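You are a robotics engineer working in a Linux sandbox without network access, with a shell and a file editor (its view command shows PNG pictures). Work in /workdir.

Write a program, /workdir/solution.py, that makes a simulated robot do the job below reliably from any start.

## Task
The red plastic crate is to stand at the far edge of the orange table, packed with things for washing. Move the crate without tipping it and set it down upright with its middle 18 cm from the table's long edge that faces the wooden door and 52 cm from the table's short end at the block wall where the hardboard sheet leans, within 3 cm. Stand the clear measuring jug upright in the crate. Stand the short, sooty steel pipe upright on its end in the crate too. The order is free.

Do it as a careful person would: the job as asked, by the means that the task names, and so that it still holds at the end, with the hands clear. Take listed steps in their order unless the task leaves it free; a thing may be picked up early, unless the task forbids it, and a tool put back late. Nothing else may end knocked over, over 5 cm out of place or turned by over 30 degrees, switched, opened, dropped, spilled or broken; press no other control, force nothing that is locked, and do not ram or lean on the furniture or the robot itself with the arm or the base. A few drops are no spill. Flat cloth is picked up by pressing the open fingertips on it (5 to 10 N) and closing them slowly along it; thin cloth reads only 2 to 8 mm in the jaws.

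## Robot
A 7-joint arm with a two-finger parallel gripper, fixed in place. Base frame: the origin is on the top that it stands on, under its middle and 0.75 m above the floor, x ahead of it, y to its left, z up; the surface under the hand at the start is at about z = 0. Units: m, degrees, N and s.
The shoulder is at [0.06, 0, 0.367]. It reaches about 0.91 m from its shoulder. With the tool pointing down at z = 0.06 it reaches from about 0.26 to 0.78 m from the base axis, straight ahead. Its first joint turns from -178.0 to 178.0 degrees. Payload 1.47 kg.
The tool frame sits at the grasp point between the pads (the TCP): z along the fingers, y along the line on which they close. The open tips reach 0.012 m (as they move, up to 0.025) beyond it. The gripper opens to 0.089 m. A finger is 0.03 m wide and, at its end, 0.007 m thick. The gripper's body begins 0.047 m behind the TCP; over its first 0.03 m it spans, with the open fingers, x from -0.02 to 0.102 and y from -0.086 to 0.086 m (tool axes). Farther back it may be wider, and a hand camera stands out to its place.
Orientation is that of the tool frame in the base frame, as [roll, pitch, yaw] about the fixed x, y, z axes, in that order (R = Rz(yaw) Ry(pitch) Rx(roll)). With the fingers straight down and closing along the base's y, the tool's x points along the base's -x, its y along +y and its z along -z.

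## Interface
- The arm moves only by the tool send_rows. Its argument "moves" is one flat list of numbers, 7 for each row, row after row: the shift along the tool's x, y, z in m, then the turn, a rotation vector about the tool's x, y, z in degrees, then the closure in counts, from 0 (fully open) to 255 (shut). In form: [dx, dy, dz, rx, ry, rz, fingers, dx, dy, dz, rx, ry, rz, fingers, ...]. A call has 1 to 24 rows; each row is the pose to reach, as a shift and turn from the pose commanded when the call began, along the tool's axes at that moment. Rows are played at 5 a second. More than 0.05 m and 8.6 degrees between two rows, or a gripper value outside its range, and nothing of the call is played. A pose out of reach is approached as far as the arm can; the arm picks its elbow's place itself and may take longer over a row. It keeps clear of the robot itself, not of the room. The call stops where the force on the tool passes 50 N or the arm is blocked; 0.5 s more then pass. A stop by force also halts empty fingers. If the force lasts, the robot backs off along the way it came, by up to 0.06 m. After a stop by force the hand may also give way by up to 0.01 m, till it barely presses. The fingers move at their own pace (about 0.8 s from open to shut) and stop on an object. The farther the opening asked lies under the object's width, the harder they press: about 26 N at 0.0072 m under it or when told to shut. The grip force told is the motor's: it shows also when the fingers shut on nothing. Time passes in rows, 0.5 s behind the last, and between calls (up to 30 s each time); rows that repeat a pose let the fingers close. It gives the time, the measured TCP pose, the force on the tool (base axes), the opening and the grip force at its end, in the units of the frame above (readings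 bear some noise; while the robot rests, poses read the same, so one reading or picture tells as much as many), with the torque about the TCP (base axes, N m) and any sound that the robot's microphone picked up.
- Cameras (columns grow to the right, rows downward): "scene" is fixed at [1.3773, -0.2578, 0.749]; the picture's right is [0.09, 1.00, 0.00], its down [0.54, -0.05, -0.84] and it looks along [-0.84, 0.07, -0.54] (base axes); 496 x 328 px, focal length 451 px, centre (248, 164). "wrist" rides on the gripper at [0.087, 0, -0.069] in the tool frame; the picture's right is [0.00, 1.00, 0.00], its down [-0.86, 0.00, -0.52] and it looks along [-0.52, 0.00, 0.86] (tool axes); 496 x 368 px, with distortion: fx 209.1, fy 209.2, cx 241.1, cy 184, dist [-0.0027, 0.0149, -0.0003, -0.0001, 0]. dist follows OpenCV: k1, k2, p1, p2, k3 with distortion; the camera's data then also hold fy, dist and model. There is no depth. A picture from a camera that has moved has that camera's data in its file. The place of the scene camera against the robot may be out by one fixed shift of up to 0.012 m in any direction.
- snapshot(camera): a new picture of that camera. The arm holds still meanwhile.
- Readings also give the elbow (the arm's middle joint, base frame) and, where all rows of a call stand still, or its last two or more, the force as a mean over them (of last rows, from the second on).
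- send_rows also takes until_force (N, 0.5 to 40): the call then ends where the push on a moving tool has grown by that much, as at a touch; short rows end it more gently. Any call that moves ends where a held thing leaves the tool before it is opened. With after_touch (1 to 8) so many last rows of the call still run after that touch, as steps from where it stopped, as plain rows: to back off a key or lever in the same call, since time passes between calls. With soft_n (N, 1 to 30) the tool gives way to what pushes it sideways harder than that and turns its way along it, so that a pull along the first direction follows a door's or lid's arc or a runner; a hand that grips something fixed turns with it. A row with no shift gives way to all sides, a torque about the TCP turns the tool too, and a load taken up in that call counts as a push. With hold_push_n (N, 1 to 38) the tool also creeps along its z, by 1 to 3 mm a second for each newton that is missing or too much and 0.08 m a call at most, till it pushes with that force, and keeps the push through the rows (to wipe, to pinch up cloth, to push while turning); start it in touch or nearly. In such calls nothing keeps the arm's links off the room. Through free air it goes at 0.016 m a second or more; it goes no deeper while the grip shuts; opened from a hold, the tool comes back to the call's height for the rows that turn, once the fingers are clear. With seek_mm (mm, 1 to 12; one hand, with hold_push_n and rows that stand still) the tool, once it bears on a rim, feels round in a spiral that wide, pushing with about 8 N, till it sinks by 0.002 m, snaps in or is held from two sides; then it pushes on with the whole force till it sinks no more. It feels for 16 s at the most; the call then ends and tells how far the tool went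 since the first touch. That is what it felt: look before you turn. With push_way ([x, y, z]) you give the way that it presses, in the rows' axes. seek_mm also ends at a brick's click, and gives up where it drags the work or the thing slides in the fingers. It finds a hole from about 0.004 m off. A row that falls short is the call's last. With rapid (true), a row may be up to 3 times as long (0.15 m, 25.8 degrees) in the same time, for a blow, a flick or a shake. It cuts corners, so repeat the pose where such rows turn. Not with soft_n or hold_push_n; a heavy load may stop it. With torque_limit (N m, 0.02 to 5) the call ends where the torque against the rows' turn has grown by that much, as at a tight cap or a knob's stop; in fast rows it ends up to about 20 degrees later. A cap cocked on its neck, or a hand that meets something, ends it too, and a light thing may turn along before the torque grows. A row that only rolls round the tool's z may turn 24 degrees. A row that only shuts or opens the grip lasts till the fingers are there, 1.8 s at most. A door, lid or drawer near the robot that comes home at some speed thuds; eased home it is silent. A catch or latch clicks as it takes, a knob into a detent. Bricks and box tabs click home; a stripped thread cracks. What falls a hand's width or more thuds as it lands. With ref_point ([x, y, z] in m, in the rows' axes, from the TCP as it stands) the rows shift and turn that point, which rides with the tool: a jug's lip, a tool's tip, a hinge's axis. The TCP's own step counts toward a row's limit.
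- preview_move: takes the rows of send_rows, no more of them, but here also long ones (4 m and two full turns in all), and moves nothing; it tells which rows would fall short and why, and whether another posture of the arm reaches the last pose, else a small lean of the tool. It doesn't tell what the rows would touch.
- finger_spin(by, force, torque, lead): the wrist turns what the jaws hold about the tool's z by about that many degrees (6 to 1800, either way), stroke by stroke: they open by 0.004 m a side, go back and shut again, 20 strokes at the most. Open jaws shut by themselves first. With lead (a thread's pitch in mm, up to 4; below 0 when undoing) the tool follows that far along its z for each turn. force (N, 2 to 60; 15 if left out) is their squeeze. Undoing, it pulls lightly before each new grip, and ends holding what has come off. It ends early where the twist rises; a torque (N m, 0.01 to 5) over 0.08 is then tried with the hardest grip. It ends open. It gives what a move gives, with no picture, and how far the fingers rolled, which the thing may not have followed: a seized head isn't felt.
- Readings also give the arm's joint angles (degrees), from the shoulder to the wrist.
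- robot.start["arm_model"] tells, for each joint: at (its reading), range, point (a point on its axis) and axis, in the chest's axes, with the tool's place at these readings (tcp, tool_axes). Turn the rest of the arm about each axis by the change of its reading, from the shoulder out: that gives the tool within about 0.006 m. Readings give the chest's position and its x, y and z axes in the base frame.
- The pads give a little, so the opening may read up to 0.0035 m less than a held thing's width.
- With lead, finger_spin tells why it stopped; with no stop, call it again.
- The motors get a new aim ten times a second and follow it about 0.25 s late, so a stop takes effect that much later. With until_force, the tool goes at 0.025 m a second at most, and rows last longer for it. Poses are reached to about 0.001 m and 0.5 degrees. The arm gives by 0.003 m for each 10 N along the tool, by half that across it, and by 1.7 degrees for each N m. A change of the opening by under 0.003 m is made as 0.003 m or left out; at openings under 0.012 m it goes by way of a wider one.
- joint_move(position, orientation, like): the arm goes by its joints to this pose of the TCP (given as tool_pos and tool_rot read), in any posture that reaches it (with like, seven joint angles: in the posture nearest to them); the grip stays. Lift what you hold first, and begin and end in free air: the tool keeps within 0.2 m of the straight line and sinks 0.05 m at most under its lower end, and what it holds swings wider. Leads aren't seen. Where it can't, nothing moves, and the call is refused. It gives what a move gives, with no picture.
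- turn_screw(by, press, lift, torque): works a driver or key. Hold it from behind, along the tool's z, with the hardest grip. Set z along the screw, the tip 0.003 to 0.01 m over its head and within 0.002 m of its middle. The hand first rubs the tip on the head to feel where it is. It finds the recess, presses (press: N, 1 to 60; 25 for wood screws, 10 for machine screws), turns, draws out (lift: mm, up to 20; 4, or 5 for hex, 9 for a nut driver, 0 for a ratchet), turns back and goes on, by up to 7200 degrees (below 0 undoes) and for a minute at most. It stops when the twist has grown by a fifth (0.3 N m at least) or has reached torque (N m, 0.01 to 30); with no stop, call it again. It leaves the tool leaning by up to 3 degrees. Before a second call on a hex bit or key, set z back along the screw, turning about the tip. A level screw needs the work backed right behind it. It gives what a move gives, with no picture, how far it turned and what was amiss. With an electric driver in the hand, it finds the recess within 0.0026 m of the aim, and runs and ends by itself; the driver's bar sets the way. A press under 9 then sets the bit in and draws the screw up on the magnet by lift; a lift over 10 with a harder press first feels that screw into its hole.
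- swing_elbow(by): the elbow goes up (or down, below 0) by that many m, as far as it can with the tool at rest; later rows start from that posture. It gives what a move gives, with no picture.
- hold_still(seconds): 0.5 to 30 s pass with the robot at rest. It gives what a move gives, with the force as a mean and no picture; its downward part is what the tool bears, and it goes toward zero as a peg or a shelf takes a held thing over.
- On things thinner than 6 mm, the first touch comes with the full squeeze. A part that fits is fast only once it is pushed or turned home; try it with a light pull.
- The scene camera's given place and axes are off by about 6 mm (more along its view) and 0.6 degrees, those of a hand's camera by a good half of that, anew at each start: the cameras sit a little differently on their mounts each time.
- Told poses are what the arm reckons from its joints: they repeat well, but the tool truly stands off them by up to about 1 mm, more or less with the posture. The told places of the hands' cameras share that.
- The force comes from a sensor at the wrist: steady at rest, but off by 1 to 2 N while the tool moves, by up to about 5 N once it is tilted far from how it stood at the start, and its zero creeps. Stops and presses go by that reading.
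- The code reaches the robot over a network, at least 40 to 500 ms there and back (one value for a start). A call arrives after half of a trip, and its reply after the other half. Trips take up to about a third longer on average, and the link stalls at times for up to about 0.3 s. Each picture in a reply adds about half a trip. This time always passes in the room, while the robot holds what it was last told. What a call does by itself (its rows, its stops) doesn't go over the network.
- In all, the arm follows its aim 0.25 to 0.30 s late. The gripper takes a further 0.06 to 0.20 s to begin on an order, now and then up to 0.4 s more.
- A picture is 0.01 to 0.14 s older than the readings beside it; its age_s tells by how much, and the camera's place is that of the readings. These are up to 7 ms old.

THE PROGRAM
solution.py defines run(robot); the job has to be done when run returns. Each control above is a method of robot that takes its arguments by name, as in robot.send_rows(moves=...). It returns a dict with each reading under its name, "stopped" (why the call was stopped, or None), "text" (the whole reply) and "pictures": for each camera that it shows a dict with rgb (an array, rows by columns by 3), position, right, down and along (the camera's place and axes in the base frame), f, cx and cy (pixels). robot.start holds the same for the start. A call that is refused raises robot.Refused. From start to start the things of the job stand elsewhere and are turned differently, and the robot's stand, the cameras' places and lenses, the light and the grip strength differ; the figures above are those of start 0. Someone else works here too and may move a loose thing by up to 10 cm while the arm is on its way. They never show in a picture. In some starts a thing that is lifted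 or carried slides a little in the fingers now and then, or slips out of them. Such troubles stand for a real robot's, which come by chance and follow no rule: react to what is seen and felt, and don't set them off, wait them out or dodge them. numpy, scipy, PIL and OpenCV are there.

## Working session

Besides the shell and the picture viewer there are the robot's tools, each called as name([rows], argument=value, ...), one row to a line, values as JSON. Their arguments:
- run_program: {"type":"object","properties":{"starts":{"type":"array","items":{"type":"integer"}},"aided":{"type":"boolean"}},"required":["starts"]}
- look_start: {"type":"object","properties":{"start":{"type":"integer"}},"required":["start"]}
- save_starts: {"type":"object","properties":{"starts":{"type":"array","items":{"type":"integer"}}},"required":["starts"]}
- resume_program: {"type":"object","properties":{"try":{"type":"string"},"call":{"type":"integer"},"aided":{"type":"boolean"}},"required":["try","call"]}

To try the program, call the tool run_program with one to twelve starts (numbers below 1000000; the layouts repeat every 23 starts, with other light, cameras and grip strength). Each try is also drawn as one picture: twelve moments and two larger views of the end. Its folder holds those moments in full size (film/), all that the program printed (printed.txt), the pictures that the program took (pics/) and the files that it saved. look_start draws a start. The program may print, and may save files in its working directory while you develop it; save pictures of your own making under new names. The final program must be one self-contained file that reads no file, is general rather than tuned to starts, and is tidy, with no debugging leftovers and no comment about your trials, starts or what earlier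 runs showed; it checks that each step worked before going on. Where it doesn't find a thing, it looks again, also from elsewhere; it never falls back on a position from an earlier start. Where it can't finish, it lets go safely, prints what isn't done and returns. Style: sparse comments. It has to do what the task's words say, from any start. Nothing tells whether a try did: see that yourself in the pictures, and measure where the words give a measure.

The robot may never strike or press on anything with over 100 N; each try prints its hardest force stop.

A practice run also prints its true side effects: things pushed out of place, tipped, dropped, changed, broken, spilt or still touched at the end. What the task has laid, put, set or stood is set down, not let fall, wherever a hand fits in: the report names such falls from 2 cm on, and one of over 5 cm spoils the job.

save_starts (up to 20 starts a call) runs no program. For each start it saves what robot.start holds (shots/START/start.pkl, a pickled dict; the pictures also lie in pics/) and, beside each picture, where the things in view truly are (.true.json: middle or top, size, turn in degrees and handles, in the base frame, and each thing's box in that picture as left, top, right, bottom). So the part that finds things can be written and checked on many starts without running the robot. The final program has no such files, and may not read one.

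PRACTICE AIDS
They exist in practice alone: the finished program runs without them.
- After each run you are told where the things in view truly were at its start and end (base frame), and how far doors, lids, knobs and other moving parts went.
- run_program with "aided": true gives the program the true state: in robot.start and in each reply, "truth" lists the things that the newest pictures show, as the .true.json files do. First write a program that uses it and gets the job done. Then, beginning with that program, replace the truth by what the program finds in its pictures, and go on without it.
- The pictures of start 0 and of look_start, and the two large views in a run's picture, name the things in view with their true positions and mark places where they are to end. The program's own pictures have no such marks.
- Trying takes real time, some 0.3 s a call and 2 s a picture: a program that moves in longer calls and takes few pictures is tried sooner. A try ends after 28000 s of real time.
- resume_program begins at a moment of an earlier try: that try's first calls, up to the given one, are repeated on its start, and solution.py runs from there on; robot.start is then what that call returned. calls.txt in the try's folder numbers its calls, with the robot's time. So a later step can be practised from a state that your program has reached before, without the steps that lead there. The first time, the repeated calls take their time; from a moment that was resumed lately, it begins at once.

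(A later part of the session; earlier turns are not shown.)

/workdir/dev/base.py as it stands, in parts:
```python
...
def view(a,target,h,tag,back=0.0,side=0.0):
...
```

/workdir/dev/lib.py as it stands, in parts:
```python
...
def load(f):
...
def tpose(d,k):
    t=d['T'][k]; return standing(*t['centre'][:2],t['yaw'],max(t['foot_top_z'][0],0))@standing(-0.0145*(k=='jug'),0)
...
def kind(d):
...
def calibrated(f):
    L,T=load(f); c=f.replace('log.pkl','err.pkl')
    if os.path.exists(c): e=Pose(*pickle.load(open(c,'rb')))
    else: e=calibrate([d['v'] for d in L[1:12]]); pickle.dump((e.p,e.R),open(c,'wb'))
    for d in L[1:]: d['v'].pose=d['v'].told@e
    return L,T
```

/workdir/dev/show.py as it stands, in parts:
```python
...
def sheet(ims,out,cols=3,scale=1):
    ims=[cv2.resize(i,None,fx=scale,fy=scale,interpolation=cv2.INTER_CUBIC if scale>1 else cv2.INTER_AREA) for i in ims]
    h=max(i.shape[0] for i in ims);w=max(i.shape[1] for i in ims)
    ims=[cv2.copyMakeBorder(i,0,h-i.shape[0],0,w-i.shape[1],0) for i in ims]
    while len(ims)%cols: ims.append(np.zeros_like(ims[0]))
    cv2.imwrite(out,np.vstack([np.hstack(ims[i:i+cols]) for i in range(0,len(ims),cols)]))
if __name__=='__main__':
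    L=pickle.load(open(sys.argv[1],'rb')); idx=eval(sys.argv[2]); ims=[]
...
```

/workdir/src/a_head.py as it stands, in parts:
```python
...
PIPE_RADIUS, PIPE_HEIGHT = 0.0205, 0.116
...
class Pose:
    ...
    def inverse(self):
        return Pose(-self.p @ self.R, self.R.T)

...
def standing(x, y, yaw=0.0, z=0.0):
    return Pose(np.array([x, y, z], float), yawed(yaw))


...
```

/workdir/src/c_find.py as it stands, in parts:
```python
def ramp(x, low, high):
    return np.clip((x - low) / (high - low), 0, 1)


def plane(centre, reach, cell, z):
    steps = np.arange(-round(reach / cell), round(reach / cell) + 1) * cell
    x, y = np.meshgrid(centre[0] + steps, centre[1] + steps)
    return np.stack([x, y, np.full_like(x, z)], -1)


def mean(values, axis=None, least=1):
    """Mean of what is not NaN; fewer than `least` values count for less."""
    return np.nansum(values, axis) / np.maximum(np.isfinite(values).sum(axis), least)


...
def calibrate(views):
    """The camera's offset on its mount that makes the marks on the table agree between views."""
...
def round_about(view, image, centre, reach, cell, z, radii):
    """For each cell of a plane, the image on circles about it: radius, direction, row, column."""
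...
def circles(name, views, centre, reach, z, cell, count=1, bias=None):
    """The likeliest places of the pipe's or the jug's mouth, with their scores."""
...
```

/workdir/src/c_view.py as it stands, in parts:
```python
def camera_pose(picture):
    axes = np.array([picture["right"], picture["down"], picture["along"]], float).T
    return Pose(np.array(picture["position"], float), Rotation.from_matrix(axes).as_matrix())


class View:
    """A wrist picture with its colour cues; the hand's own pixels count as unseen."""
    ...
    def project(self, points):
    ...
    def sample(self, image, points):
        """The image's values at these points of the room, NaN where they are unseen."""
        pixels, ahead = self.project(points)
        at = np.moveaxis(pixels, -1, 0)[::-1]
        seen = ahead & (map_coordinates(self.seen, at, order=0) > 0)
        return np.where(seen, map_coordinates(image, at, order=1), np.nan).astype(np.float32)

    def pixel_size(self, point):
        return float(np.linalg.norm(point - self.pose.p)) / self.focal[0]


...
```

View /workdir/runs/016_start200/film.png

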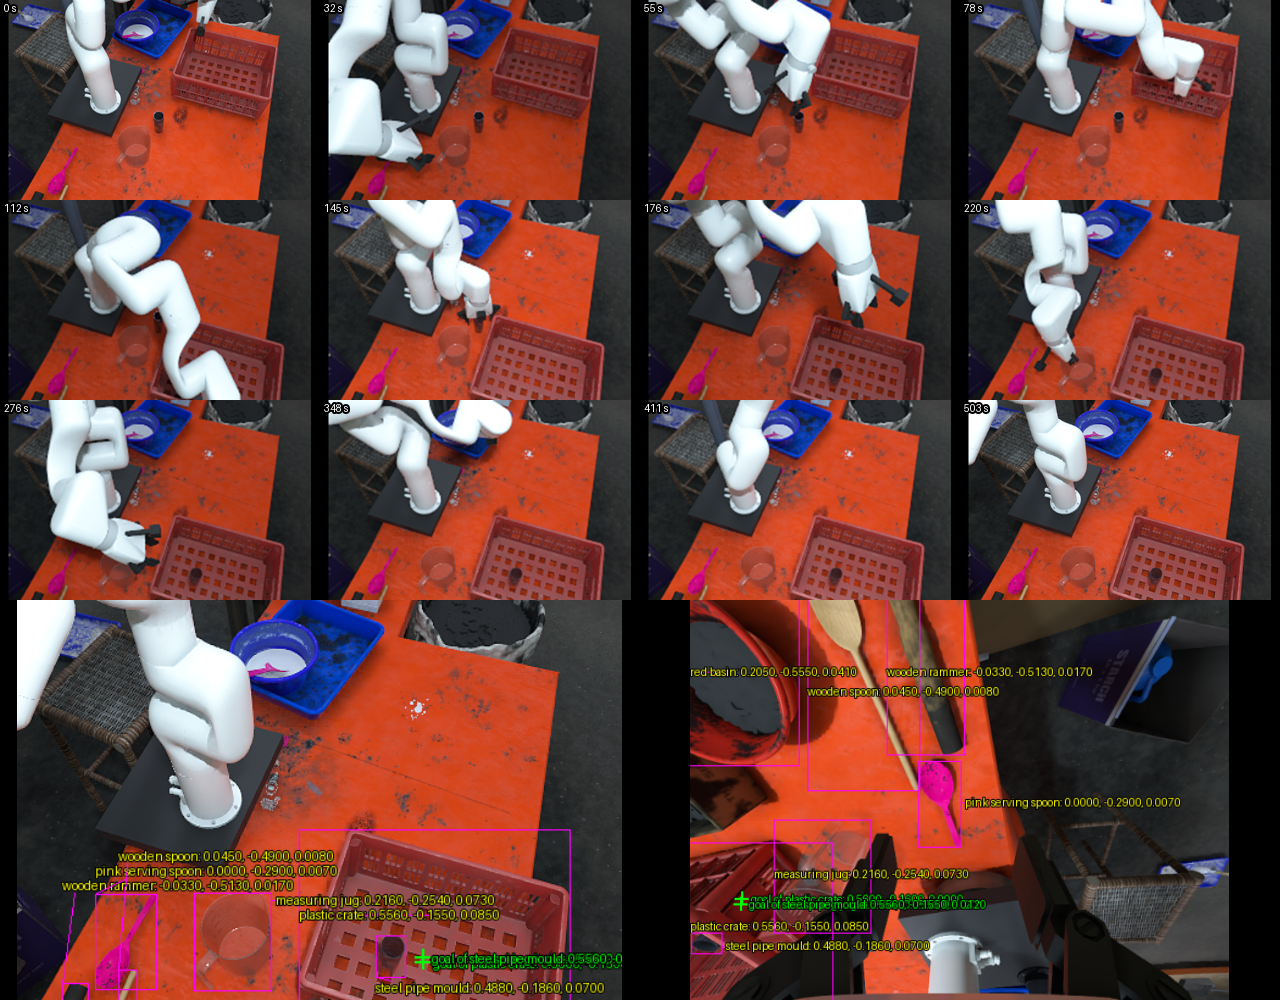

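```bash
cd /workdir; ls runs/016_start200 runs/016_start200/pics | head -120; sed -n 1,400p runs/016_start204/calls.txt | cut -c1-170 | sed -n 60,135p
```

```text
runs/016_start200:
calls.txt
film
film.png
pics
printed.txt
solution.py

runs/016_start200/pics:
000_scene.json
000_scene.png
000_wrist.json
000_wrist.png
004_wrist.json
004_wrist.png
006_wrist.json
006_wrist.png
008_wrist.json
008_wrist.png
011_wrist.json
011_wrist.png
013_wrist.json
013_wrist.png
015_wrist.json
015_wrist.png
018_wrist.json
018_wrist.png
020_wrist.json
020_wrist.png
023_wrist.json
023_wrist.png
026_wrist.json
026_wrist.png
029_wrist.json
029_wrist.png
031_wrist.json
031_wrist.png
034_wrist.json
034_wrist.png
038_wrist.json
038_wrist.png
040_wrist.json
040_wrist.png
043_wrist.json
043_wrist.png
070_wrist.json
070_wrist.png
072_wrist.json
072_wrist.png
076_wrist.json
076_wrist.png
079_wrist.json
079_wrist.png
081_wrist.json
081_wrist.png
083_wrist.json
083_wrist.png
100_wrist.json
100_wrist.png
102_wrist.json
102_wrist.png
104_wrist.json
104_wrist.png
108_wrist.json
108_wrist.png
110_wrist.json
110_wrist.png
112_wrist.json
112_wrist.png
117_wrist.json
117_wrist.png
119_wrist.json
119_wrist.png
121_wrist.json
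121_wrist.png
125_wrist.json
125_wrist.png
127_wrist.json
127_wrist.png
129_wrist.json
129_wrist.png
132_wrist.json
132_wrist.png
136_wrist.json
136_wrist.png
138_wrist.json
138_wrist.png
140_wrist.json
140_wrist.png
143_wrist.json
143_wrist.png
145_wrist.json
145_wrist.png
147_wrist.json
147_wrist.png
149_wrist.json
149_wrist.png
151_wrist.json
151_wrist.png
153_wrist.json
153_wrist.png
156_wrist.json
156_wrist.png
158_wrist.json
158_wrist.png
160_wrist.json
160_wrist.png
162_wrist.json
162_wrist.png
165_wrist.json
165_wrist.png
167_wrist.json
167_wrist.png
169_wrist.json
169_wrist.png
171_wrist.json
171_wrist.png
173_wrist.json
173_wrist.png
176_wrist.json
60 135.7 s send_rows
61 136.1 s snapshot
62 139.4 s send_rows
63 139.9 s snapshot
64 142.6 s hold_still
65 145.4 s send_rows
66 147.9 s send_rows
67 150.4 s hold_still
68 156.1 s send_rows
69 158.5 s send_rows
70 165.9 s send_rows
71 170.2 s send_rows
72 171.9 s send_rows
73 174.2 s send_rows
74 176.3 s send_rows
75 178.1 s send_rows
76 179.9 s joint_move
77 180.4 s snapshot
78 182.4 s joint_move
79 182.8 s snapshot
80 185.7 s joint_move
81 186.1 s snapshot
82 188.8 s joint_move
83 191.2 s send_rows
84 191.5 s snapshot
85 196.4 s send_rows
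86 196.8 s snapshot
87 199.3 s send_rows
88 199.7 s snapshot
89 203.1 s send_rows
90 203.5 s snapshot
91 206.2 s hold_still
92 208.7 s send_rows
93 210.7 s send_rows
94 213.0 s hold_still
95 218.0 s send_rows
96 220.6 s send_rows
97 222.5 s send_rows
98 224.3 s joint_move
99 224.7 s snapshot
100 226.8 s joint_move
101 227.3 s snapshot
102 230.6 s joint_move
103 231.0 s snapshot
104 235.0 s joint_move
105 235.5 s snapshot
106 238.3 s joint_move
107 238.8 s snapshot
108 241.0 s joint_move
109 241.4 s snapshot
110 244.3 s joint_move
111 244.7 s snapshot
112 246.8 s joint_move
113 247.2 s snapshot
114 250.0 s joint_move
115 250.4 s snapshot
116 252.6 s joint_move
117 253.1 s snapshot
118 258.4 s joint_move
119 258.8 s snapshot
120 260.2 s joint_move
121 260.5 s snapshot
122 263.6 s joint_move
123 264.0 s snapshot
124 267.4 s joint_move
125 267.8 s snapshot
126 271.3 s joint_move
127 271.7 s snapshot
128 274.7 s joint_move
129 275.0 s snapshot
130 278.1 s joint_move
131 278.5 s snapshot
132 280.6 s joint_move
133 281.0 s snapshot
134 285.1 s joint_move
135 285.5 s snapshot
```

```bash
cd /workdir; cat dev/lib.py; cat dev/tail.py; cat runs/016_start200/pics/102_wrist.json; cat runs/016_start200/calls.txt | sed -n 95,150p | tr '\n' ';'
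```

```text
import sys,glob,pickle,time,os,warnings
sys.path.insert(0,'/workdir/dev'); from show import sheet
exec(''.join(open(f'/workdir/src/{n}.py').read() for n in ['a_head','b_arm','c_view','c_find','d_plan'] if os.path.exists(f'/workdir/src/{n}.py')))
np.set_printoptions(suppress=True,linewidth=200,precision=3)
NAMES=dict(crate='plastic crate',jug='measuring jug',pipe='steel pipe mould')
def load(f):
    L=pickle.load(open(f,'rb')); T={}
    for d in L:
        for t in d.get('truth') or []: T.setdefault(t['name'],t)
    cur={k:T.get(n) for k,n in NAMES.items()}
    for d in L:
        d['vis']=set()
        for t in d.get('truth') or []:
            for k,n in NAMES.items():
                if t['name']==n: cur[k]=t; d['vis'].add(k)
        d['T']=dict(cur)
        if 'p' in d and d['tag']!='start' and d.get('cam','wrist')=='wrist':
            d['v']=View(d['pic'],Pose(d['p'],d['R']),d.get('opening',0.089))
    st=T.get('bare back strip')
    return L,(standing(*st['top'][:2],st['yaw']) if st else None)
def tpose(d,k):
    t=d['T'][k]; return standing(*t['centre'][:2],t['yaw'],max(t['foot_top_z'][0],0))@standing(-0.0145*(k=='jug'),0)
def bgr(d): return d['pic']['rgb'][:,:,::-1].copy()
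def draw(im,v,pts,col=(0,255,0),sc=1,closed=True):
    uv=(v.project(pts)[0]+0.5)*sc-0.5
    cv2.polylines(im,[(uv*16).astype(np.int32)],closed,col,1,cv2.LINE_AA,4)
def kind(d):
    t=d['tag']
    if '<' not in t:
        w=t.split(); return (w[0],w[1]) if len(w)>1 else (t,None)
    if t.startswith('look_at<locate:'): return 'top',t.split('<')[1].split(':')[1]
    if t.startswith('still_there'): 
        n=t.split('<')[0].split(':')[1]; z=d['p'][2]
        return ('high' if z>0.27 else 'near' if z>{'pipe':0.11,'jug':0.15,'crate':0.15}[n] else 'around'),n
    return ('survey' if 'look_round' in t else 'end'),None
def calibrated(f):
    L,T=load(f); c=f.replace('log.pkl','err.pkl')
    if os.path.exists(c): e=Pose(*pickle.load(open(c,'rb')))
    else: e=calibrate([d['v'] for d in L[1:12]]); pickle.dump((e.p,e.R),open(c,'wb'))
    for d in L[1:]: d['v'].pose=d['v'].told@e
    return L,T

import pickle, faulthandler, sys as _sys, time as _time
_NAMES=dict(crate='plastic crate',jug='measuring jug',pipe='steel pipe mould')
class _Proxy:
    def __init__(s,robot):
        s._r=robot; s.start=robot.start; s.Refused=robot.Refused; s._f=open('trace.txt','w',buffering=1); s._n=0; s._last={}; s._o=robot.start
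        s.log=[dict(tag='start',pic=robot.start['pictures']['scene'],truth=robot.start.get('truth'),start={k:v for k,v in robot.start.items() if k!='pictures'},wrist=robot.start['pictures']['wrist'])]
    def __getattr__(s,name):
        def call(**kw):
            fr=_sys._getframe(1); st=[]
            while fr and len(st)<12:
                if fr.f_code.co_name not in('play','follow','run','_run','<module>','work','call','joint_move','take'): st.append(fr.f_code.co_name+(':'+fr.f_locals['name'] if isinstance(fr.f_locals.get('name'),str) else ''))
                if fr.f_code.co_name=='work': break
                fr=fr.f_back
            where='<'.join(st[:3]); s._n+=1
            try: o=getattr(s._r,name)(**kw)
            except s.Refused as e:
                print(s._n,name,where,'REFUSED',e,file=s._f); raise
            line=f"{s._n} {name[:5]} {where}"
            if 'tool_pos' in o:
                s._o=o; line+=f" t{o['t']:.0f} {o['tool_pos']} F{o['contact_force']} o{o['opening']}"
                snd=[l for l in o['text'].split('\n') if 'sound' in l or 'heard' in l]
                line+=(' STOP '+o['stopped'][:70] if o['stopped'] else '')+' '.join(snd)
            for k,n in _NAMES.items():
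                for t in o.get('truth') or []:
                    v=(t.get('centre'),t.get('yaw'),t.get('tilt'),t.get('foot_top_z',[0])[0])
                    if t['name']==n and s._last.get(k)!=v: s._last[k]=v; line+=f" |{k} {v}"
            if name=='snapshot':
                line+=f' #{len(s.log)}'
                s.log.append(dict(tag=where,pic=o['pictures'][kw['camera']],p=np.array(s._o['tool_pos']),R=Rotation.from_euler('xyz',s._o['tool_rot'],degrees=True).as_matrix(),opening=s._o['opening'],truth=o.get('truth')))
            print(line,file=s._f)
            return o
        return call
_run=run
def run(robot):
    faulthandler.dump_traceback_later(1200, exit=True)
    p=_Proxy(robot)
    try: _run(p)
    finally:
        faulthandler.cancel_dump_traceback_later()
        pickle.dump(globals().get('LOG') or p.log,open('log.pkl','wb'))
{"position": [0.4863, -0.181, 0.4597], "right": [-0.3941, -0.919, 0.0044], "down": [-0.9047, 0.3887, 0.1744], "along": [-0.162, 0.0647, -0.9846], "f": 209.1, "cx": 241.1, "cy": 184.0, "fy": 209.2, "dist": [-0.0027, 0.0149, -0.0003, -0.0001, 0], "model": "radial", "age_s": 0.04}95 201.6 s snapshot;96 205.7 s joint_move;97 205.8 s snapshot;98 208.6 s joint_move;99 210.2 s send_rows;100 210.3 s snapshot;101 215.3 s send_rows;102 215.4 s snapshot;103 217.5 s send_rows;104 217.6 s snapshot;105 220.4 s send_rows;106 220.5 s snapshot;107 221.9 s send_rows;108 223.4 s send_rows;109 225.5 s joint_move;110 225.6 s snapshot;111 227.2 s joint_move;112 227.2 s snapshot;113 230.2 s joint_move;114 230.3 s snapshot;115 233.3 s joint_move;116 233.3 s snapshot;117 235.8 s joint_move;118 235.8 s snapshot;119 237.6 s joint_move;120 237.8 s snapshot;121 240.2 s joint_move;122 240.3 s snapshot;123 242.1 s joint_move;124 242.1 s snapshot;125 244.5 s joint_move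;126 244.6 s snapshot;127 246.2 s joint_move;128 246.3 s snapshot;129 250.5 s joint_move;130 250.6 s snapshot;131 255.1 s joint_move;132 255.1 s snapshot;133 258.3 s joint_move;134 258.4 s snapshot;135 261.4 s joint_move;136 261.4 s snapshot;137 264.5 s joint_move;138 264.5 s snapshot;139 267.5 s joint_move;140 267.5 s snapshot;141 270.9 s joint_move;142 271.0 s snapshot;143 272.5 s joint_move;144 272.6 s snapshot;145 275.8 s joint_move;146 275.8 s snapshot;147 279.6 s joint_move;148 279.7 s snapshot;149 282.0 s joint_move;150 282.1 s snapshot;
```

```bash
cd /workdir; cat > dev/pics.py <<'EOF'
import sys,cv2,numpy as np
d=sys.argv[1]; idx=eval(sys.argv[2]); cols=int(sys.argv[3]); sc=float(sys.argv[4])
ims=[]
for i in idx:
    im=cv2.imread(f'{d}/pics/{i:03d}_wrist.png')
    im=cv2.resize(im,None,fx=sc,fy=sc,interpolation=cv2.INTER_CUBIC)
    cv2.putText(im,str(i),(5,20),0,0.7,(255,255,0),2); ims.append(im)
while len(ims)%cols: ims.append(ims[0]*0)
cv2.imwrite('/tmp/sheet.png',np.vstack([np.hstack(ims[i:i+cols]) for i in range(0,len(ims),cols)]))
EOF
python dev/pics.py runs/016_start200 "[100,102,104,108,110,112,117,119,121,125,127,129]" 3 1
```

```text
(no output)
```

View /tmp/sheet.png

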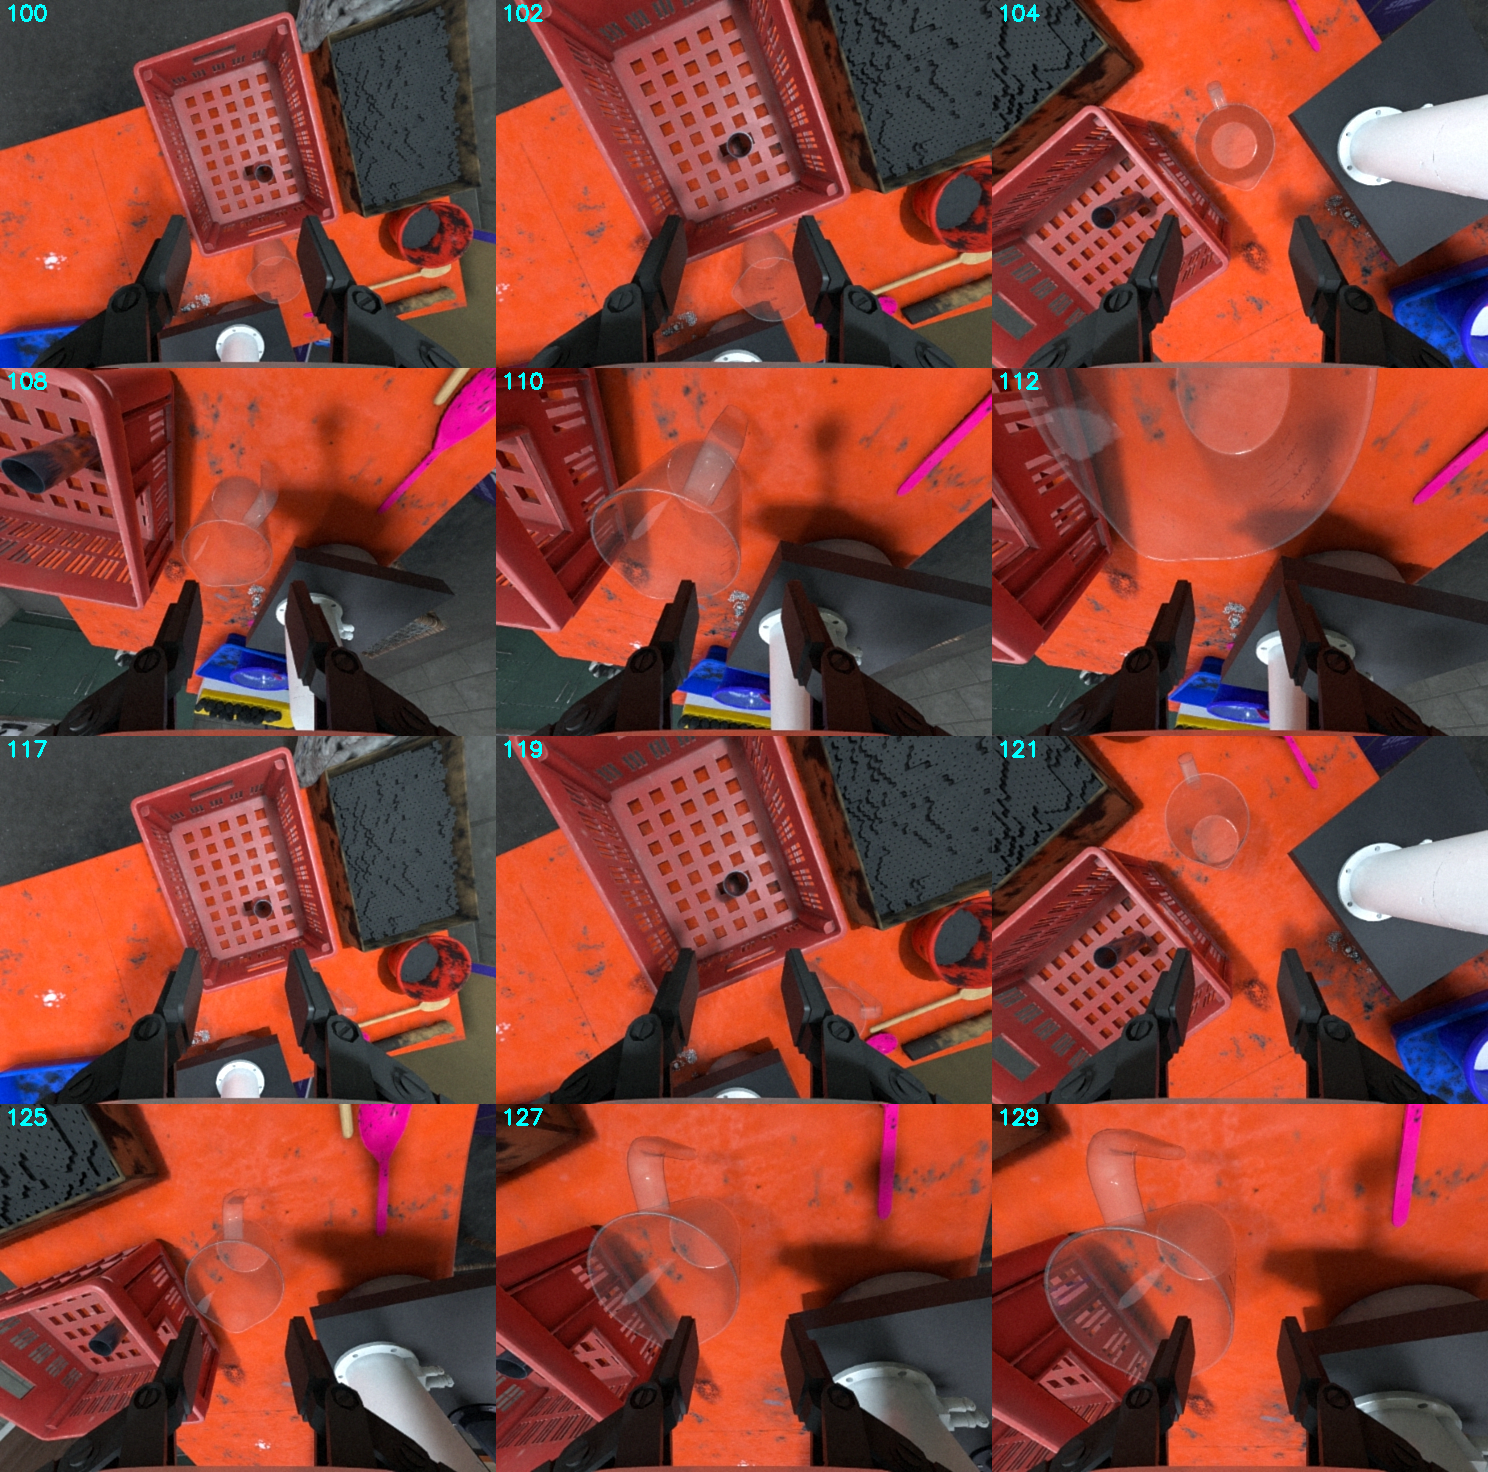

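```bash
cd /workdir; cat > dev/raw.py <<'EOF'
import json
exec(open('/workdir/dev/lib.py').read())
def rawload(d):
    out={}
    P=lambda f:dict(json.load(open(f[:-4]+'.json')),rgb=cv2.imread(f)[:,:,::-1].copy())
    mount=Pose(np.array([0.087,0,-0.069]),Rotation.from_matrix(np.array([[0,1,0],[-0.8572,0,-0.515],[-0.515,0,0.8572]]).T).as_matrix())
    for f in sorted(glob.glob(d+'/pics/*_wrist.png')):
        i=int(os.path.basename(f)[:3]); p=P(f)
        out[i]=(p,camera_pose(p)@mount.inverse())
    return out
EOF
cat > /tmp/t.py <<'EOF'
exec(open('/workdir/dev/raw.py').read())
R=rawload('runs/016_start200'); keys=sorted(R)
V={i:View(*R[i],0.089) for i in keys[:12]}
e=calibrate([V[i] for i in keys[1:12]])
def v(i,o=0.05):
    x=View(*R[i],o); x.pose=x.told@e; return x
g=np.array([0.488,-0.186,0.012])
for i in [102,119,136,138,140,143]:
    print(i,R[i][1].p,[(round(s,2),p.p) for s,p in circles('pipe',[v(i)],g,0.15,0.012,0.002,2)])
j=np.array([0.216,-0.254,0])
for i in [121,125,127,129]:
    print(i,R[i][1].p,[(round(s,2),p.p) for s,p in circles('jug',[v(i)],j,0.012,0.0,0.001,1)])
EOF
python /tmp/t.py; python dev/pics.py runs/016_start200 "[132,136,138,140]" 2 1.5
```

```text
102 [ 0.434 -0.159  0.364] [(0.58, array([ 0.49 , -0.186,  0.012])), (0.17, array([ 0.338, -0.238,  0.012]))]
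119 [ 0.436 -0.165  0.364] [(0.59, array([ 0.49 , -0.188,  0.012])), (0.09, array([ 0.356, -0.056,  0.012]))]
136 [ 0.503 -0.139  0.485] [(0.39, array([ 0.49 , -0.186,  0.012])), (0.16, array([ 0.388, -0.22 ,  0.012]))]
138 [ 0.439 -0.164  0.364] [(0.52, array([ 0.49 , -0.188,  0.012])), (0.1, array([ 0.354, -0.052,  0.012]))]
140 [ 0.347 -0.245  0.35 ] [(0.24, array([ 0.488, -0.186,  0.012])), (0.13, array([ 0.338, -0.13 ,  0.012]))]
143 [-0.284 -0.288  0.6  ] [(0.0, array([ 0.338, -0.336,  0.012])), (0.0, array([ 0.338, -0.336,  0.012]))]
121 [ 0.28  -0.104  0.365] [(0.66, array([ 0.22 , -0.242,  0.   ]))]
125 [ 0.183 -0.273  0.29 ] [(0.5, array([ 0.22 , -0.242,  0.   ]))]
127 [ 0.158 -0.218  0.212] [(0.47, array([ 0.22 , -0.242,  0.   ]))]
129 [ 0.16  -0.219  0.177] [(0.46, array([ 0.22 , -0.242,  0.   ]))]
```

View /tmp/sheet.png

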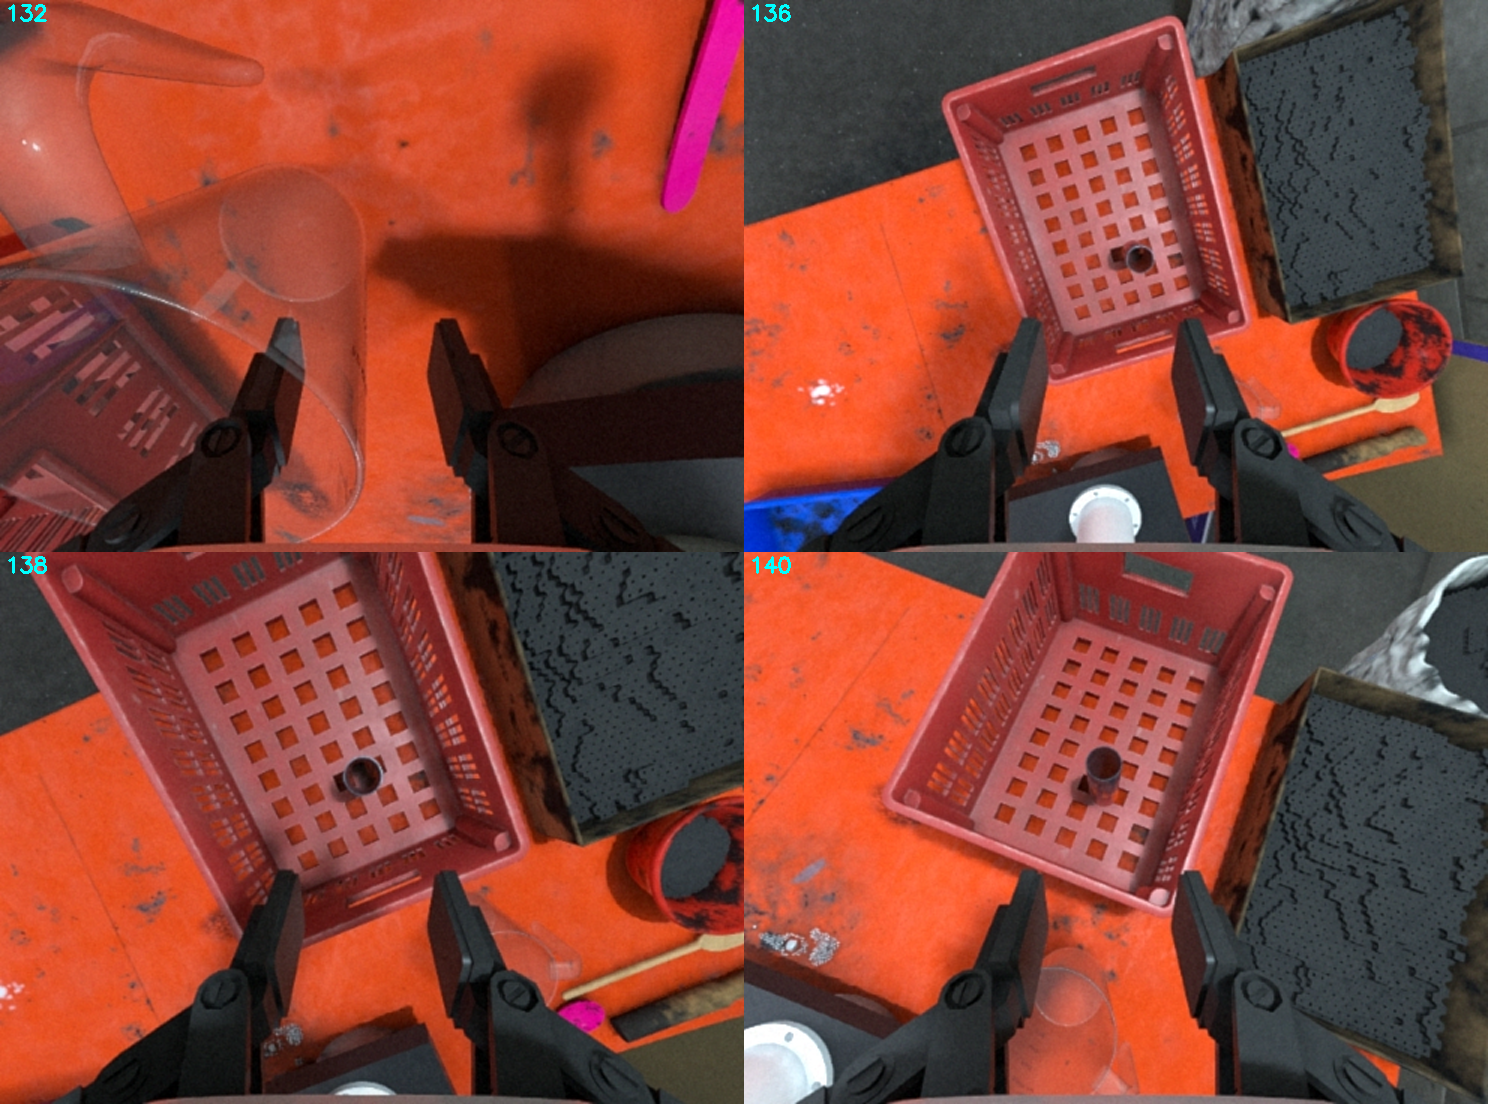

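```bash
cd /workdir; ls -d runs/*/ | tr '\n' ' '; ls runs/*/log.pkl | wc -l; cat dev/jug_bench.py; cat dev/drop.py dev/collect.py; df -h . | tail -1
```

```text
runs/002_start1/ runs/003_start2/ runs/005_start0/ runs/006_start0/ runs/007_start0/ runs/008_start1/ runs/008_start3/ runs/008_start7/ runs/008_start8/ runs/009_start4/ runs/010_start11/ runs/010_start7/ runs/011_start10/ runs/011_start13/ runs/011_start16/ runs/011_start17/ runs/011_start19/ runs/011_start2/ runs/011_start27/ runs/011_start8/ runs/012_start30/ runs/012_start5/ runs/013_start46/ runs/013_start47/ runs/013_start49/ runs/013_start50/ runs/013_start52/ runs/013_start55/ runs/013_start58/ runs/013_start60/ runs/013_start61/ runs/013_start64/ runs/013_start66/ runs/013_start67/ runs/014_start47/ runs/014_start77/ runs/014_start80/ runs/014_start85/ runs/014_start88/ runs/014_start91/ runs/015_start104/ runs/015_start106/ runs/015_start107/ runs/015_start93/ runs/015_start95/ runs/015_start96/ runs/015_start98/ runs/015_start99/ runs/016_start200/ runs/016_start201/ runs/016_start202/ runs/016_start203/ runs/016_start204/ runs/016_start205/ runs/016_start206/ runs/016_start207/ 44
exec(open('dev/lib.py').read())
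import collections
def feats(v,c,reach,cell,z):
    gap=max(0.003,2.2*v.pixel_size(c)); r=JUG_RIM-0.0013
    i,m,o=round_about(v,v.haze,c,reach,cell,z+JUG_HEIGHT,(r-gap,r,r+gap))
    g=max(0.004,1.8*v.pixel_size(c))
    fi,fo=round_about(v,v.haze,c,reach,cell,z+0.003,(JUG_FOOT-0.001-g,JUG_FOOT-0.001+g))
    th=ramp(mean(round_about(v,v.reddish,c,reach,cell,z+JUG_HEIGHT,(0.6*r,))[0],0),0.2,0.5)
    F=[np.clip((m-o)/0.05,-1,1),np.clip((m-i)/0.03,-1,1),np.clip((fi-fo)/0.05,-1,1)]
    return np.array([mean(f,0,12)*th for f in F])
W=np.array([[.6,.4,0],[.4,.3,.3],[.33,.33,.33],[.3,.3,.4],[.25,.35,.4]])
S=collections.defaultdict(list)
for f in sorted(glob.glob('runs/01[0-4]*/log.pkl')):
    L,T=calibrated(f)
    for d in L[1:]:
        k,n=kind(d)
        if n!='jug' or k not in('top','high','near','around') or 'jug' not in d['vis']: continue
        tp=tpose(d,n); v=d['v']
        if np.linalg.norm(v.project(tp.p+[0,0,.14])[0]-v.centre)>190: continue
        F=feats(v,tp.p,0.15,0.002,tp.p[2]); r=np.linalg.norm((plane(tp.p,0.15,0.002,0)-tp.p)[...,:2],axis=-1)
        sc=np.tensordot(W,F,1); loc=cv2.dilate(sc.transpose(1,2,0).copy(),np.ones((9,9))).transpose(2,0,1)
        S[k+' in'*int(tp.p[2]>0.005)].append([sc[:,r<0.008].max(1),sc[:,r>0.03].max(1),np.percentile(loc[:,(r>0.04)&(r<0.1)],90,axis=1)])
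for k,a in S.items():
    a=np.array(a); print(k,len(a))
    for j,w in enumerate(W): print('  ',w,'true',np.percentile(a[:,0,j],[0,5,50]).round(2),'false',np.percentile(a[:,1,j],[50,95,100]).round(2),'margin',np.percentile(a[:,0,j]-a[:,1,j],[0,5]).round(2),'loc90',np.percentile(a[:,2,j],[50,100]).round(2))

import sys as _s
_play=Arm.play; _dropped=set(); _rng=None; DROP=dict(share=(0.15,1.0),names=('pipe','jug'))
def _sabotage(self,poses,**o):
    global _rng
    fr=_s._getframe(2); name=fr.f_locals.get('name')
    if _rng is None: _rng=np.random.default_rng(int(1e4*abs(sum(self.robot.start['pictures']['wrist']['position'])))+int(self.robot.start['pictures']['wrist']['rgb'].sum())%1000)
    if fr.f_code.co_name=='pack' and self.closure==255 and len(poses)>8 and name not in _dropped and name in DROP['names']:
        _dropped.add(name); poses=poses[:24]; k=int(len(poses)*_rng.uniform(*DROP['share'])); origin=self.pose; rows=[]
        for i,pose in enumerate(poses[:k+3]):
            st=origin.inverse()@pose; rows+=[*st.p,*Rotation.from_matrix(st.R).as_rotvec(degrees=True),255 if i<k-1 else (95 if name=='pipe' else 195)]
        self.state=self.robot.send_rows(moves=[float(x) for x in rows]); self.set_opening(0)
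        return False
    return _play(self,poses,**o)
Arm.play=_sabotage

def run(robot):
    job=Job(robot); job.survey()
    for _ in range(4):
        try:
            if distance(job.locate('crate'),job.goal)<0.012: break
            job.step()
        except Failed as r: print(r)
    for name,full in (('pipe','steel pipe mould'),('jug','measuring jug')):
        for _ in range(3):
            try: job.locate(name); job.pack(name)
            except Failed as r:
                if name in _dropped: break
        def truth():
            for d in robot.log[::-1]:
                for t in d['truth'] or []:
                    if t['name']==full: return t
        job.eye.look_at(job.things[name].p,0.58); t=truth()
        c=job.things['crate'].local(t['centre']).round(2)
        print(name,'tilt',t['tilt'],'in crate frame',c,'off',round(distance(job.things[name],standing(*t['centre'][:2])),2))
        if t['tilt']>20:
            for h,sl,tw in ((0.46,0,0),(0.46,20,45),(0.46,20,-45),(0.36,0,90),(0.36,-15,0)):
                job.eye.look_at(np.array(t['centre']),h,sl,tw)
            job.things[name]=standing(*t['centre'][:2],0,-0.02)
        else: job.things[name]=standing(*t['centre'][:2],t['yaw'])
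/dev/vda        252G  3.1G   79G   4% /
```

```bash
cd /workdir; cat > dev/pipe_data.py <<'EOF'
exec(open('/workdir/dev/raw.py').read())
def pipe_cases(pattern='runs/0[1-9]*/log.pkl',name='pipe'):
    for f in sorted(glob.glob(pattern)):
        try: L,T=calibrated(f)
        except Exception as e: continue
        if not L[0].get('truth'): continue
        for i,d in enumerate(L[1:],1):
            k,n=kind(d)
            if n!=name or k not in('top','high','near','around') or name not in d['vis'] or d['T'][name].get('tilt',0)>5: continue
            tp=tpose(d,n); v=d['v']
            if np.linalg.norm(v.project(tp.p+[0,0,.116])[0]-v.centre)>190: continue
            yield f[5:-8]+f'#{i}',k+' in'*int(tp.p[2]>0.005),v,tp
    if name=='pipe':
        R=rawload('runs/016_start200'); keys=sorted(R)
        e=calibrate([View(*R[i],0.089) for i in keys[1:12]])
        for i in [102,119,138,140]:
            x=View(*R[i],0.05); x.pose=x.told@e
            yield f'016_start200#{i}','top in',x,standing(0.488,-0.186,0,0.012)
if __name__=='__main__' and sys.argv[1:]==['sheet']:
    ims={}; seen=set()
    for tag,k,v,tp in pipe_cases():
        if not k.startswith('top') or (tag.split('#')[0],k) in seen: continue
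        seen.add((tag.split('#')[0],k))
        c=plane(tp.p,0.05,0.001,tp.p[2]+PIPE_HEIGHT)
        im=np.nan_to_num(np.stack([v.sample(v.rgb[...,j],c) for j in (2,1,0)],-1)).astype(np.uint8).copy()
        s=circles('pipe',[v],tp.p,0.008,tp.p[2],0.001)[0][0]
        cv2.putText(im,f'{s:.2f} '+tag.split('start')[1].split('#')[0],(2,10),0,0.35,(255,255,255),1)
        ims.setdefault(k,[]).append(im)
    a=ims['top']+ims['top in']
    while len(a)%12: a.append(a[0]*0)
    cv2.imwrite('/tmp/sheet.png',np.vstack([np.hstack(a[i:i+12]) for i in range(0,len(a),12)]))
EOF
time python dev/pipe_data.py sheet
```

```text
real	0m14.875s
user	0m13.249s
sys	0m1.706s
```

View /tmp/sheet.png

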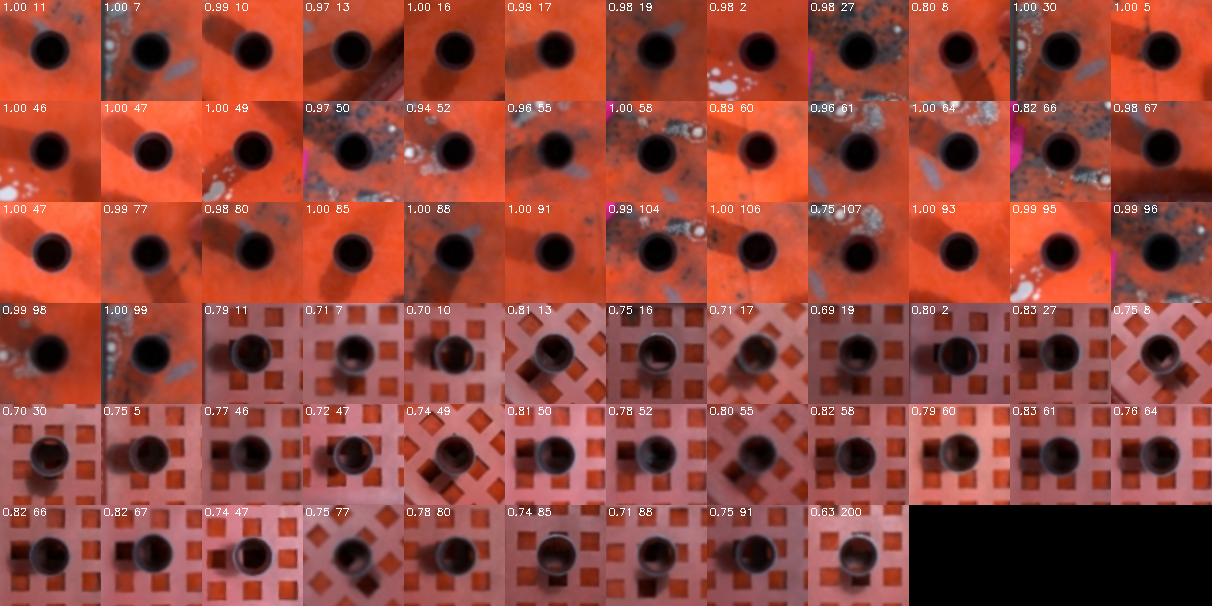

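```bash
cd /workdir; cat > dev/pipe_bench.py <<'EOF'
exec(open('dev/pipe_data.py').read().split("if __name__")[0])
import collections
def feats(view,centre,reach,cell,z):
    gap=max(0.004,1.6*view.pixel_size(centre)); Z=z+PIPE_HEIGHT
    mid,inner,outer=round_about(view,view.light,centre,reach,cell,Z,(0.006,PIPE_RADIUS-gap-0.001,PIPE_RADIUS+gap))
    around=ramp(mean(round_about(view,view.reddish,centre,reach,cell,Z,(PIPE_RADIUS+2*gap,))[0],0),0.3,0.6)
    rim,out=round_about(view,view.haze,centre,reach,cell,Z,(PIPE_RADIUS-0.001,PIPE_RADIUS+gap))
    step=ramp(np.log((outer+0.05)/(inner+0.05)),0.2,1.0)
    step2=ramp(np.log((outer+0.05)/(inner+0.05)),0.15,0.7)
    grey=np.clip((rim-out)/0.15,-1,1)
    b1=ramp(mean(mid,0),0.28,0.16); b2=ramp(mean(mid,0),0.4,0.25); b3=ramp(mean(inner,0),0.35,0.22)
    F=[b1*step,b2*step,b3*step,b3*step2,b3*grey,b3*(step+grey)/2,b3*(step2+grey)/2,b3*np.minimum(step2,grey)]
    return np.array([mean(f*around,0,12) for f in F])
names='cur b2 b3 b3s2 grey mix mix2 min'.split()
S=collections.defaultdict(list); tags=collections.defaultdict(list)
for tag,k,v,tp in pipe_cases():
    F=feats(v,tp.p,0.15,0.002,tp.p[2]); r=np.linalg.norm((plane(tp.p,0.15,0.002,0)-tp.p)[...,:2],axis=-1)
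    S[k].append([F[:,r<0.008].max(1),F[:,r>0.03].max(1),F[:,r>0.09].max(1)]); tags[k].append(tag)
for k,a in S.items():
    a=np.array(a); print(k,len(a))
    for j,w in enumerate(names): print('  %5s'%w,'true',np.percentile(a[:,0,j],[0,5,50]).round(2),'false',np.percentile(a[:,1,j],[50,95,100]).round(2),'far',np.percentile(a[:,2,j],[50,100]).round(2),'margin',np.percentile(a[:,0,j]-a[:,1,j],[0,5]).round(2),tags[k][(a[:,0,j]-a[:,1,j]).argmin()])
EOF
time python dev/pipe_bench.py
```

```text
top 88
    cur true [0.74 0.79 0.98] false [0.25 0.5  0.64] far [0.25 0.64] margin [0.31 0.42] 011_start2#22
     b2 true [0.74 0.79 0.98] false [0.31 0.51 0.64] far [0.3  0.64] margin [0.31 0.42] 011_start2#22
     b3 true [0.36 0.63 0.98] false [0.25 0.5  0.56] far [0.25 0.56] margin [0.   0.29] 013_start60#12
   b3s2 true [0.41 0.76 1.  ] false [0.29 0.5  0.59] far [0.29 0.59] margin [0.01 0.33] 013_start60#12
   grey true [0.32 0.45 0.91] false [0.29 0.58 0.66] far [0.29 0.66] margin [-0.14  0.1 ] 015_start107#20
    mix true [0.34 0.53 0.94] false [0.2  0.44 0.56] far [0.2  0.56] margin [-0.01  0.22] 013_start60#12
   mix2 true [0.36 0.59 0.95] false [0.21 0.47 0.6 ] far [0.21 0.6 ] margin [-0.    0.26] 013_start60#12
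    min true [0.31 0.43 0.9 ] false [0.12 0.37 0.5 ] far [0.12 0.5 ] margin [0.05 0.21] 013_start60#12
high 40
    cur true [0.73 0.75 1.  ] false [0.28 0.5  0.62] far [0.25 0.62] margin [0.38 0.45] 013_start49#19
     b2 true [0.73 0.75 1.  ] false [0.32 0.51 0.77] far [0.32 0.77] margin [0.23 0.39] 015_start95#20
     b3 true [0.73 0.75 1.  ] false [0.31 0.51 0.77] far [0.3  0.77] margin [0.23 0.4 ] 015_start95#20
   b3s2 true [0.88 0.9  1.  ] false [0.38 0.57 0.78] far [0.36 0.78] margin [0.22 0.43] 015_start95#20
   grey true [0.88 0.9  1.  ] false [0.4  0.67 0.73] far [0.33 0.73] margin [0.27 0.31] 015_start95#20
    mix true [0.86 0.87 0.99] false [0.34 0.51 0.72] far [0.25 0.72] margin [0.28 0.45] 015_start95#20
   mix2 true [0.91 0.93 0.99] false [0.37 0.59 0.74] far [0.28 0.74] margin [0.26 0.4 ] 015_start95#20
    min true [0.83 0.87 0.99] false [0.25 0.4  0.67] far [0.14 0.67] margin [0.33 0.49] 015_start95#20
near 70
    cur true [0.51 0.6  1.  ] false [0.42 0.81 0.83] far [0.42 0.83] margin [0.01 0.11] 015_start99#27
     b2 true [0.51 0.6  1.  ] false [0.46 0.81 0.83] far [0.46 0.83] margin [0.01 0.11] 015_start99#27
     b3 true [0.51 0.6  1.  ] false [0.42 0.81 0.83] far [0.4  0.83] margin [0.01 0.14] 015_start99#27
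   b3s2 true [0.71 0.76 1.  ] false [0.51 0.83 0.9 ] far [0.5 0.9] margin [0.1  0.13] 013_start67#27
   grey true [0.79 0.88 0.98] false [0.48 0.83 1.  ] far [0.43 1.  ] margin [-0.03  0.1 ] 011_start19#19
    mix true [0.72 0.75 0.98] false [0.41 0.81 0.87] far [0.38 0.87] margin [0.09 0.15] 015_start96#21
   mix2 true [0.77 0.81 0.99] false [0.47 0.82 0.89] far [0.43 0.89] margin [0.09 0.15] 015_start96#21
    min true [0.55 0.61 0.97] false [0.28 0.79 0.83] far [0.27 0.83] margin [0.   0.14] 015_start96#21
around 40
    cur true [0.06 0.1  0.98] false [0.42 0.67 0.81] far [0.22 0.81] margin [-0.39 -0.33] 010_start7#20
     b2 true [0.06 0.1  0.98] false [0.46 0.67 0.81] far [0.23 0.81] margin [-0.39 -0.34] 010_start7#20
     b3 true [0.06 0.1  0.97] false [0.42 0.67 0.81] far [0.1  0.81] margin [-0.36 -0.31] 010_start7#20
   b3s2 true [0.07 0.12 1.  ] false [0.5  0.8  0.85] far [0.12 0.85] margin [-0.48 -0.43] 010_start7#20
   grey true [0.06 0.1  0.8 ] false [0.5  0.81 0.93] far [0.25 0.93] margin [-0.68 -0.63] 012_start30#22
    mix true [0.05 0.09 0.87] false [0.4  0.59 0.85] far [0.09 0.85] margin [-0.47 -0.35] 010_start7#20
   mix2 true [0.06 0.1  0.88] false [0.43 0.61 0.86] far [0.09 0.86] margin [-0.5  -0.38] 010_start7#20
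    min true [0.02 0.04 0.77] false [0.28 0.59 0.78] far [0.08 0.78] margin [-0.37 -0.24] 010_start7#20
top in 64
    cur true [0.24 0.6  0.76] false [0.17 0.56 0.64] far [0.17 0.64] margin [0.11 0.22] 016_start200#140
     b2 true [0.67 0.68 0.76] false [0.21 0.6  0.8 ] far [0.21 0.8 ] margin [-0.02  0.19] 010_start11#24
     b3 true [0.45 0.49 0.71] false [0.13 0.54 0.79] far [0.13 0.79] margin [-0.07  0.16] 012_start5#24
   b3s2 true [0.51 0.53 0.76] false [0.16 0.65 0.81] far [0.16 0.81] margin [-0.04  0.15] 012_start5#24
   grey true [0.34 0.46 0.76] false [0.22 0.67 0.81] far [0.22 0.81] margin [-0.19  0.1 ] 012_start5#24
    mix true [0.38 0.45 0.72] false [0.07 0.48 0.75] far [0.07 0.75] margin [-0.1   0.23] 012_start5#24
   mix2 true [0.39 0.48 0.75] false [0.08 0.48 0.77] far [0.08 0.77] margin [-0.09  0.24] 012_start5#24
    min true [0.21 0.35 0.58] false [0.04 0.47 0.69] far [0.04 0.69] margin [-0.21  0.2 ] 012_start5#24
real	0m30.184s
user	0m29.037s
sys	0m1.515s
```

```bash
cd /workdir; cat > /tmp/t.py <<'EOF'
exec(open('dev/pipe_bench.py').read().split("names=")[0])
out=[]
for tag,k,v,tp in pipe_cases():
    if not k.startswith('top'): continue
    F=feats(v,tp.p,0.15,0.002,tp.p[2])[1]; c=plane(tp.p,0.15,0.002,tp.p[2]); r=np.linalg.norm((c-tp.p)[...,:2],axis=-1)
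    F=F*(r>0.03); at=np.unravel_index(F.argmax(),F.shape)
    cc=plane(c[at],0.1,0.001,tp.p[2]+PIPE_HEIGHT)
    im=np.nan_to_num(np.stack([v.sample(v.rgb[...,j],cc) for j in (2,1,0)],-1)).astype(np.uint8).copy()
    cv2.circle(im,(100,100),20,(0,255,0),1); cv2.putText(im,f'{F.max():.2f} {k} '+tag.split('start')[1],(2,10),0,0.4,(255,255,255),1)
    out.append((F.max(),im))
out.sort(key=lambda o:-o[0]); a=[o[1] for o in out[:18]]
cv2.imwrite('/tmp/sheet.png',np.vstack([np.hstack(a[i:i+6]) for i in range(0,len(a),6)]))
EOF
python /tmp/t.py
```

```text
(no output)
```

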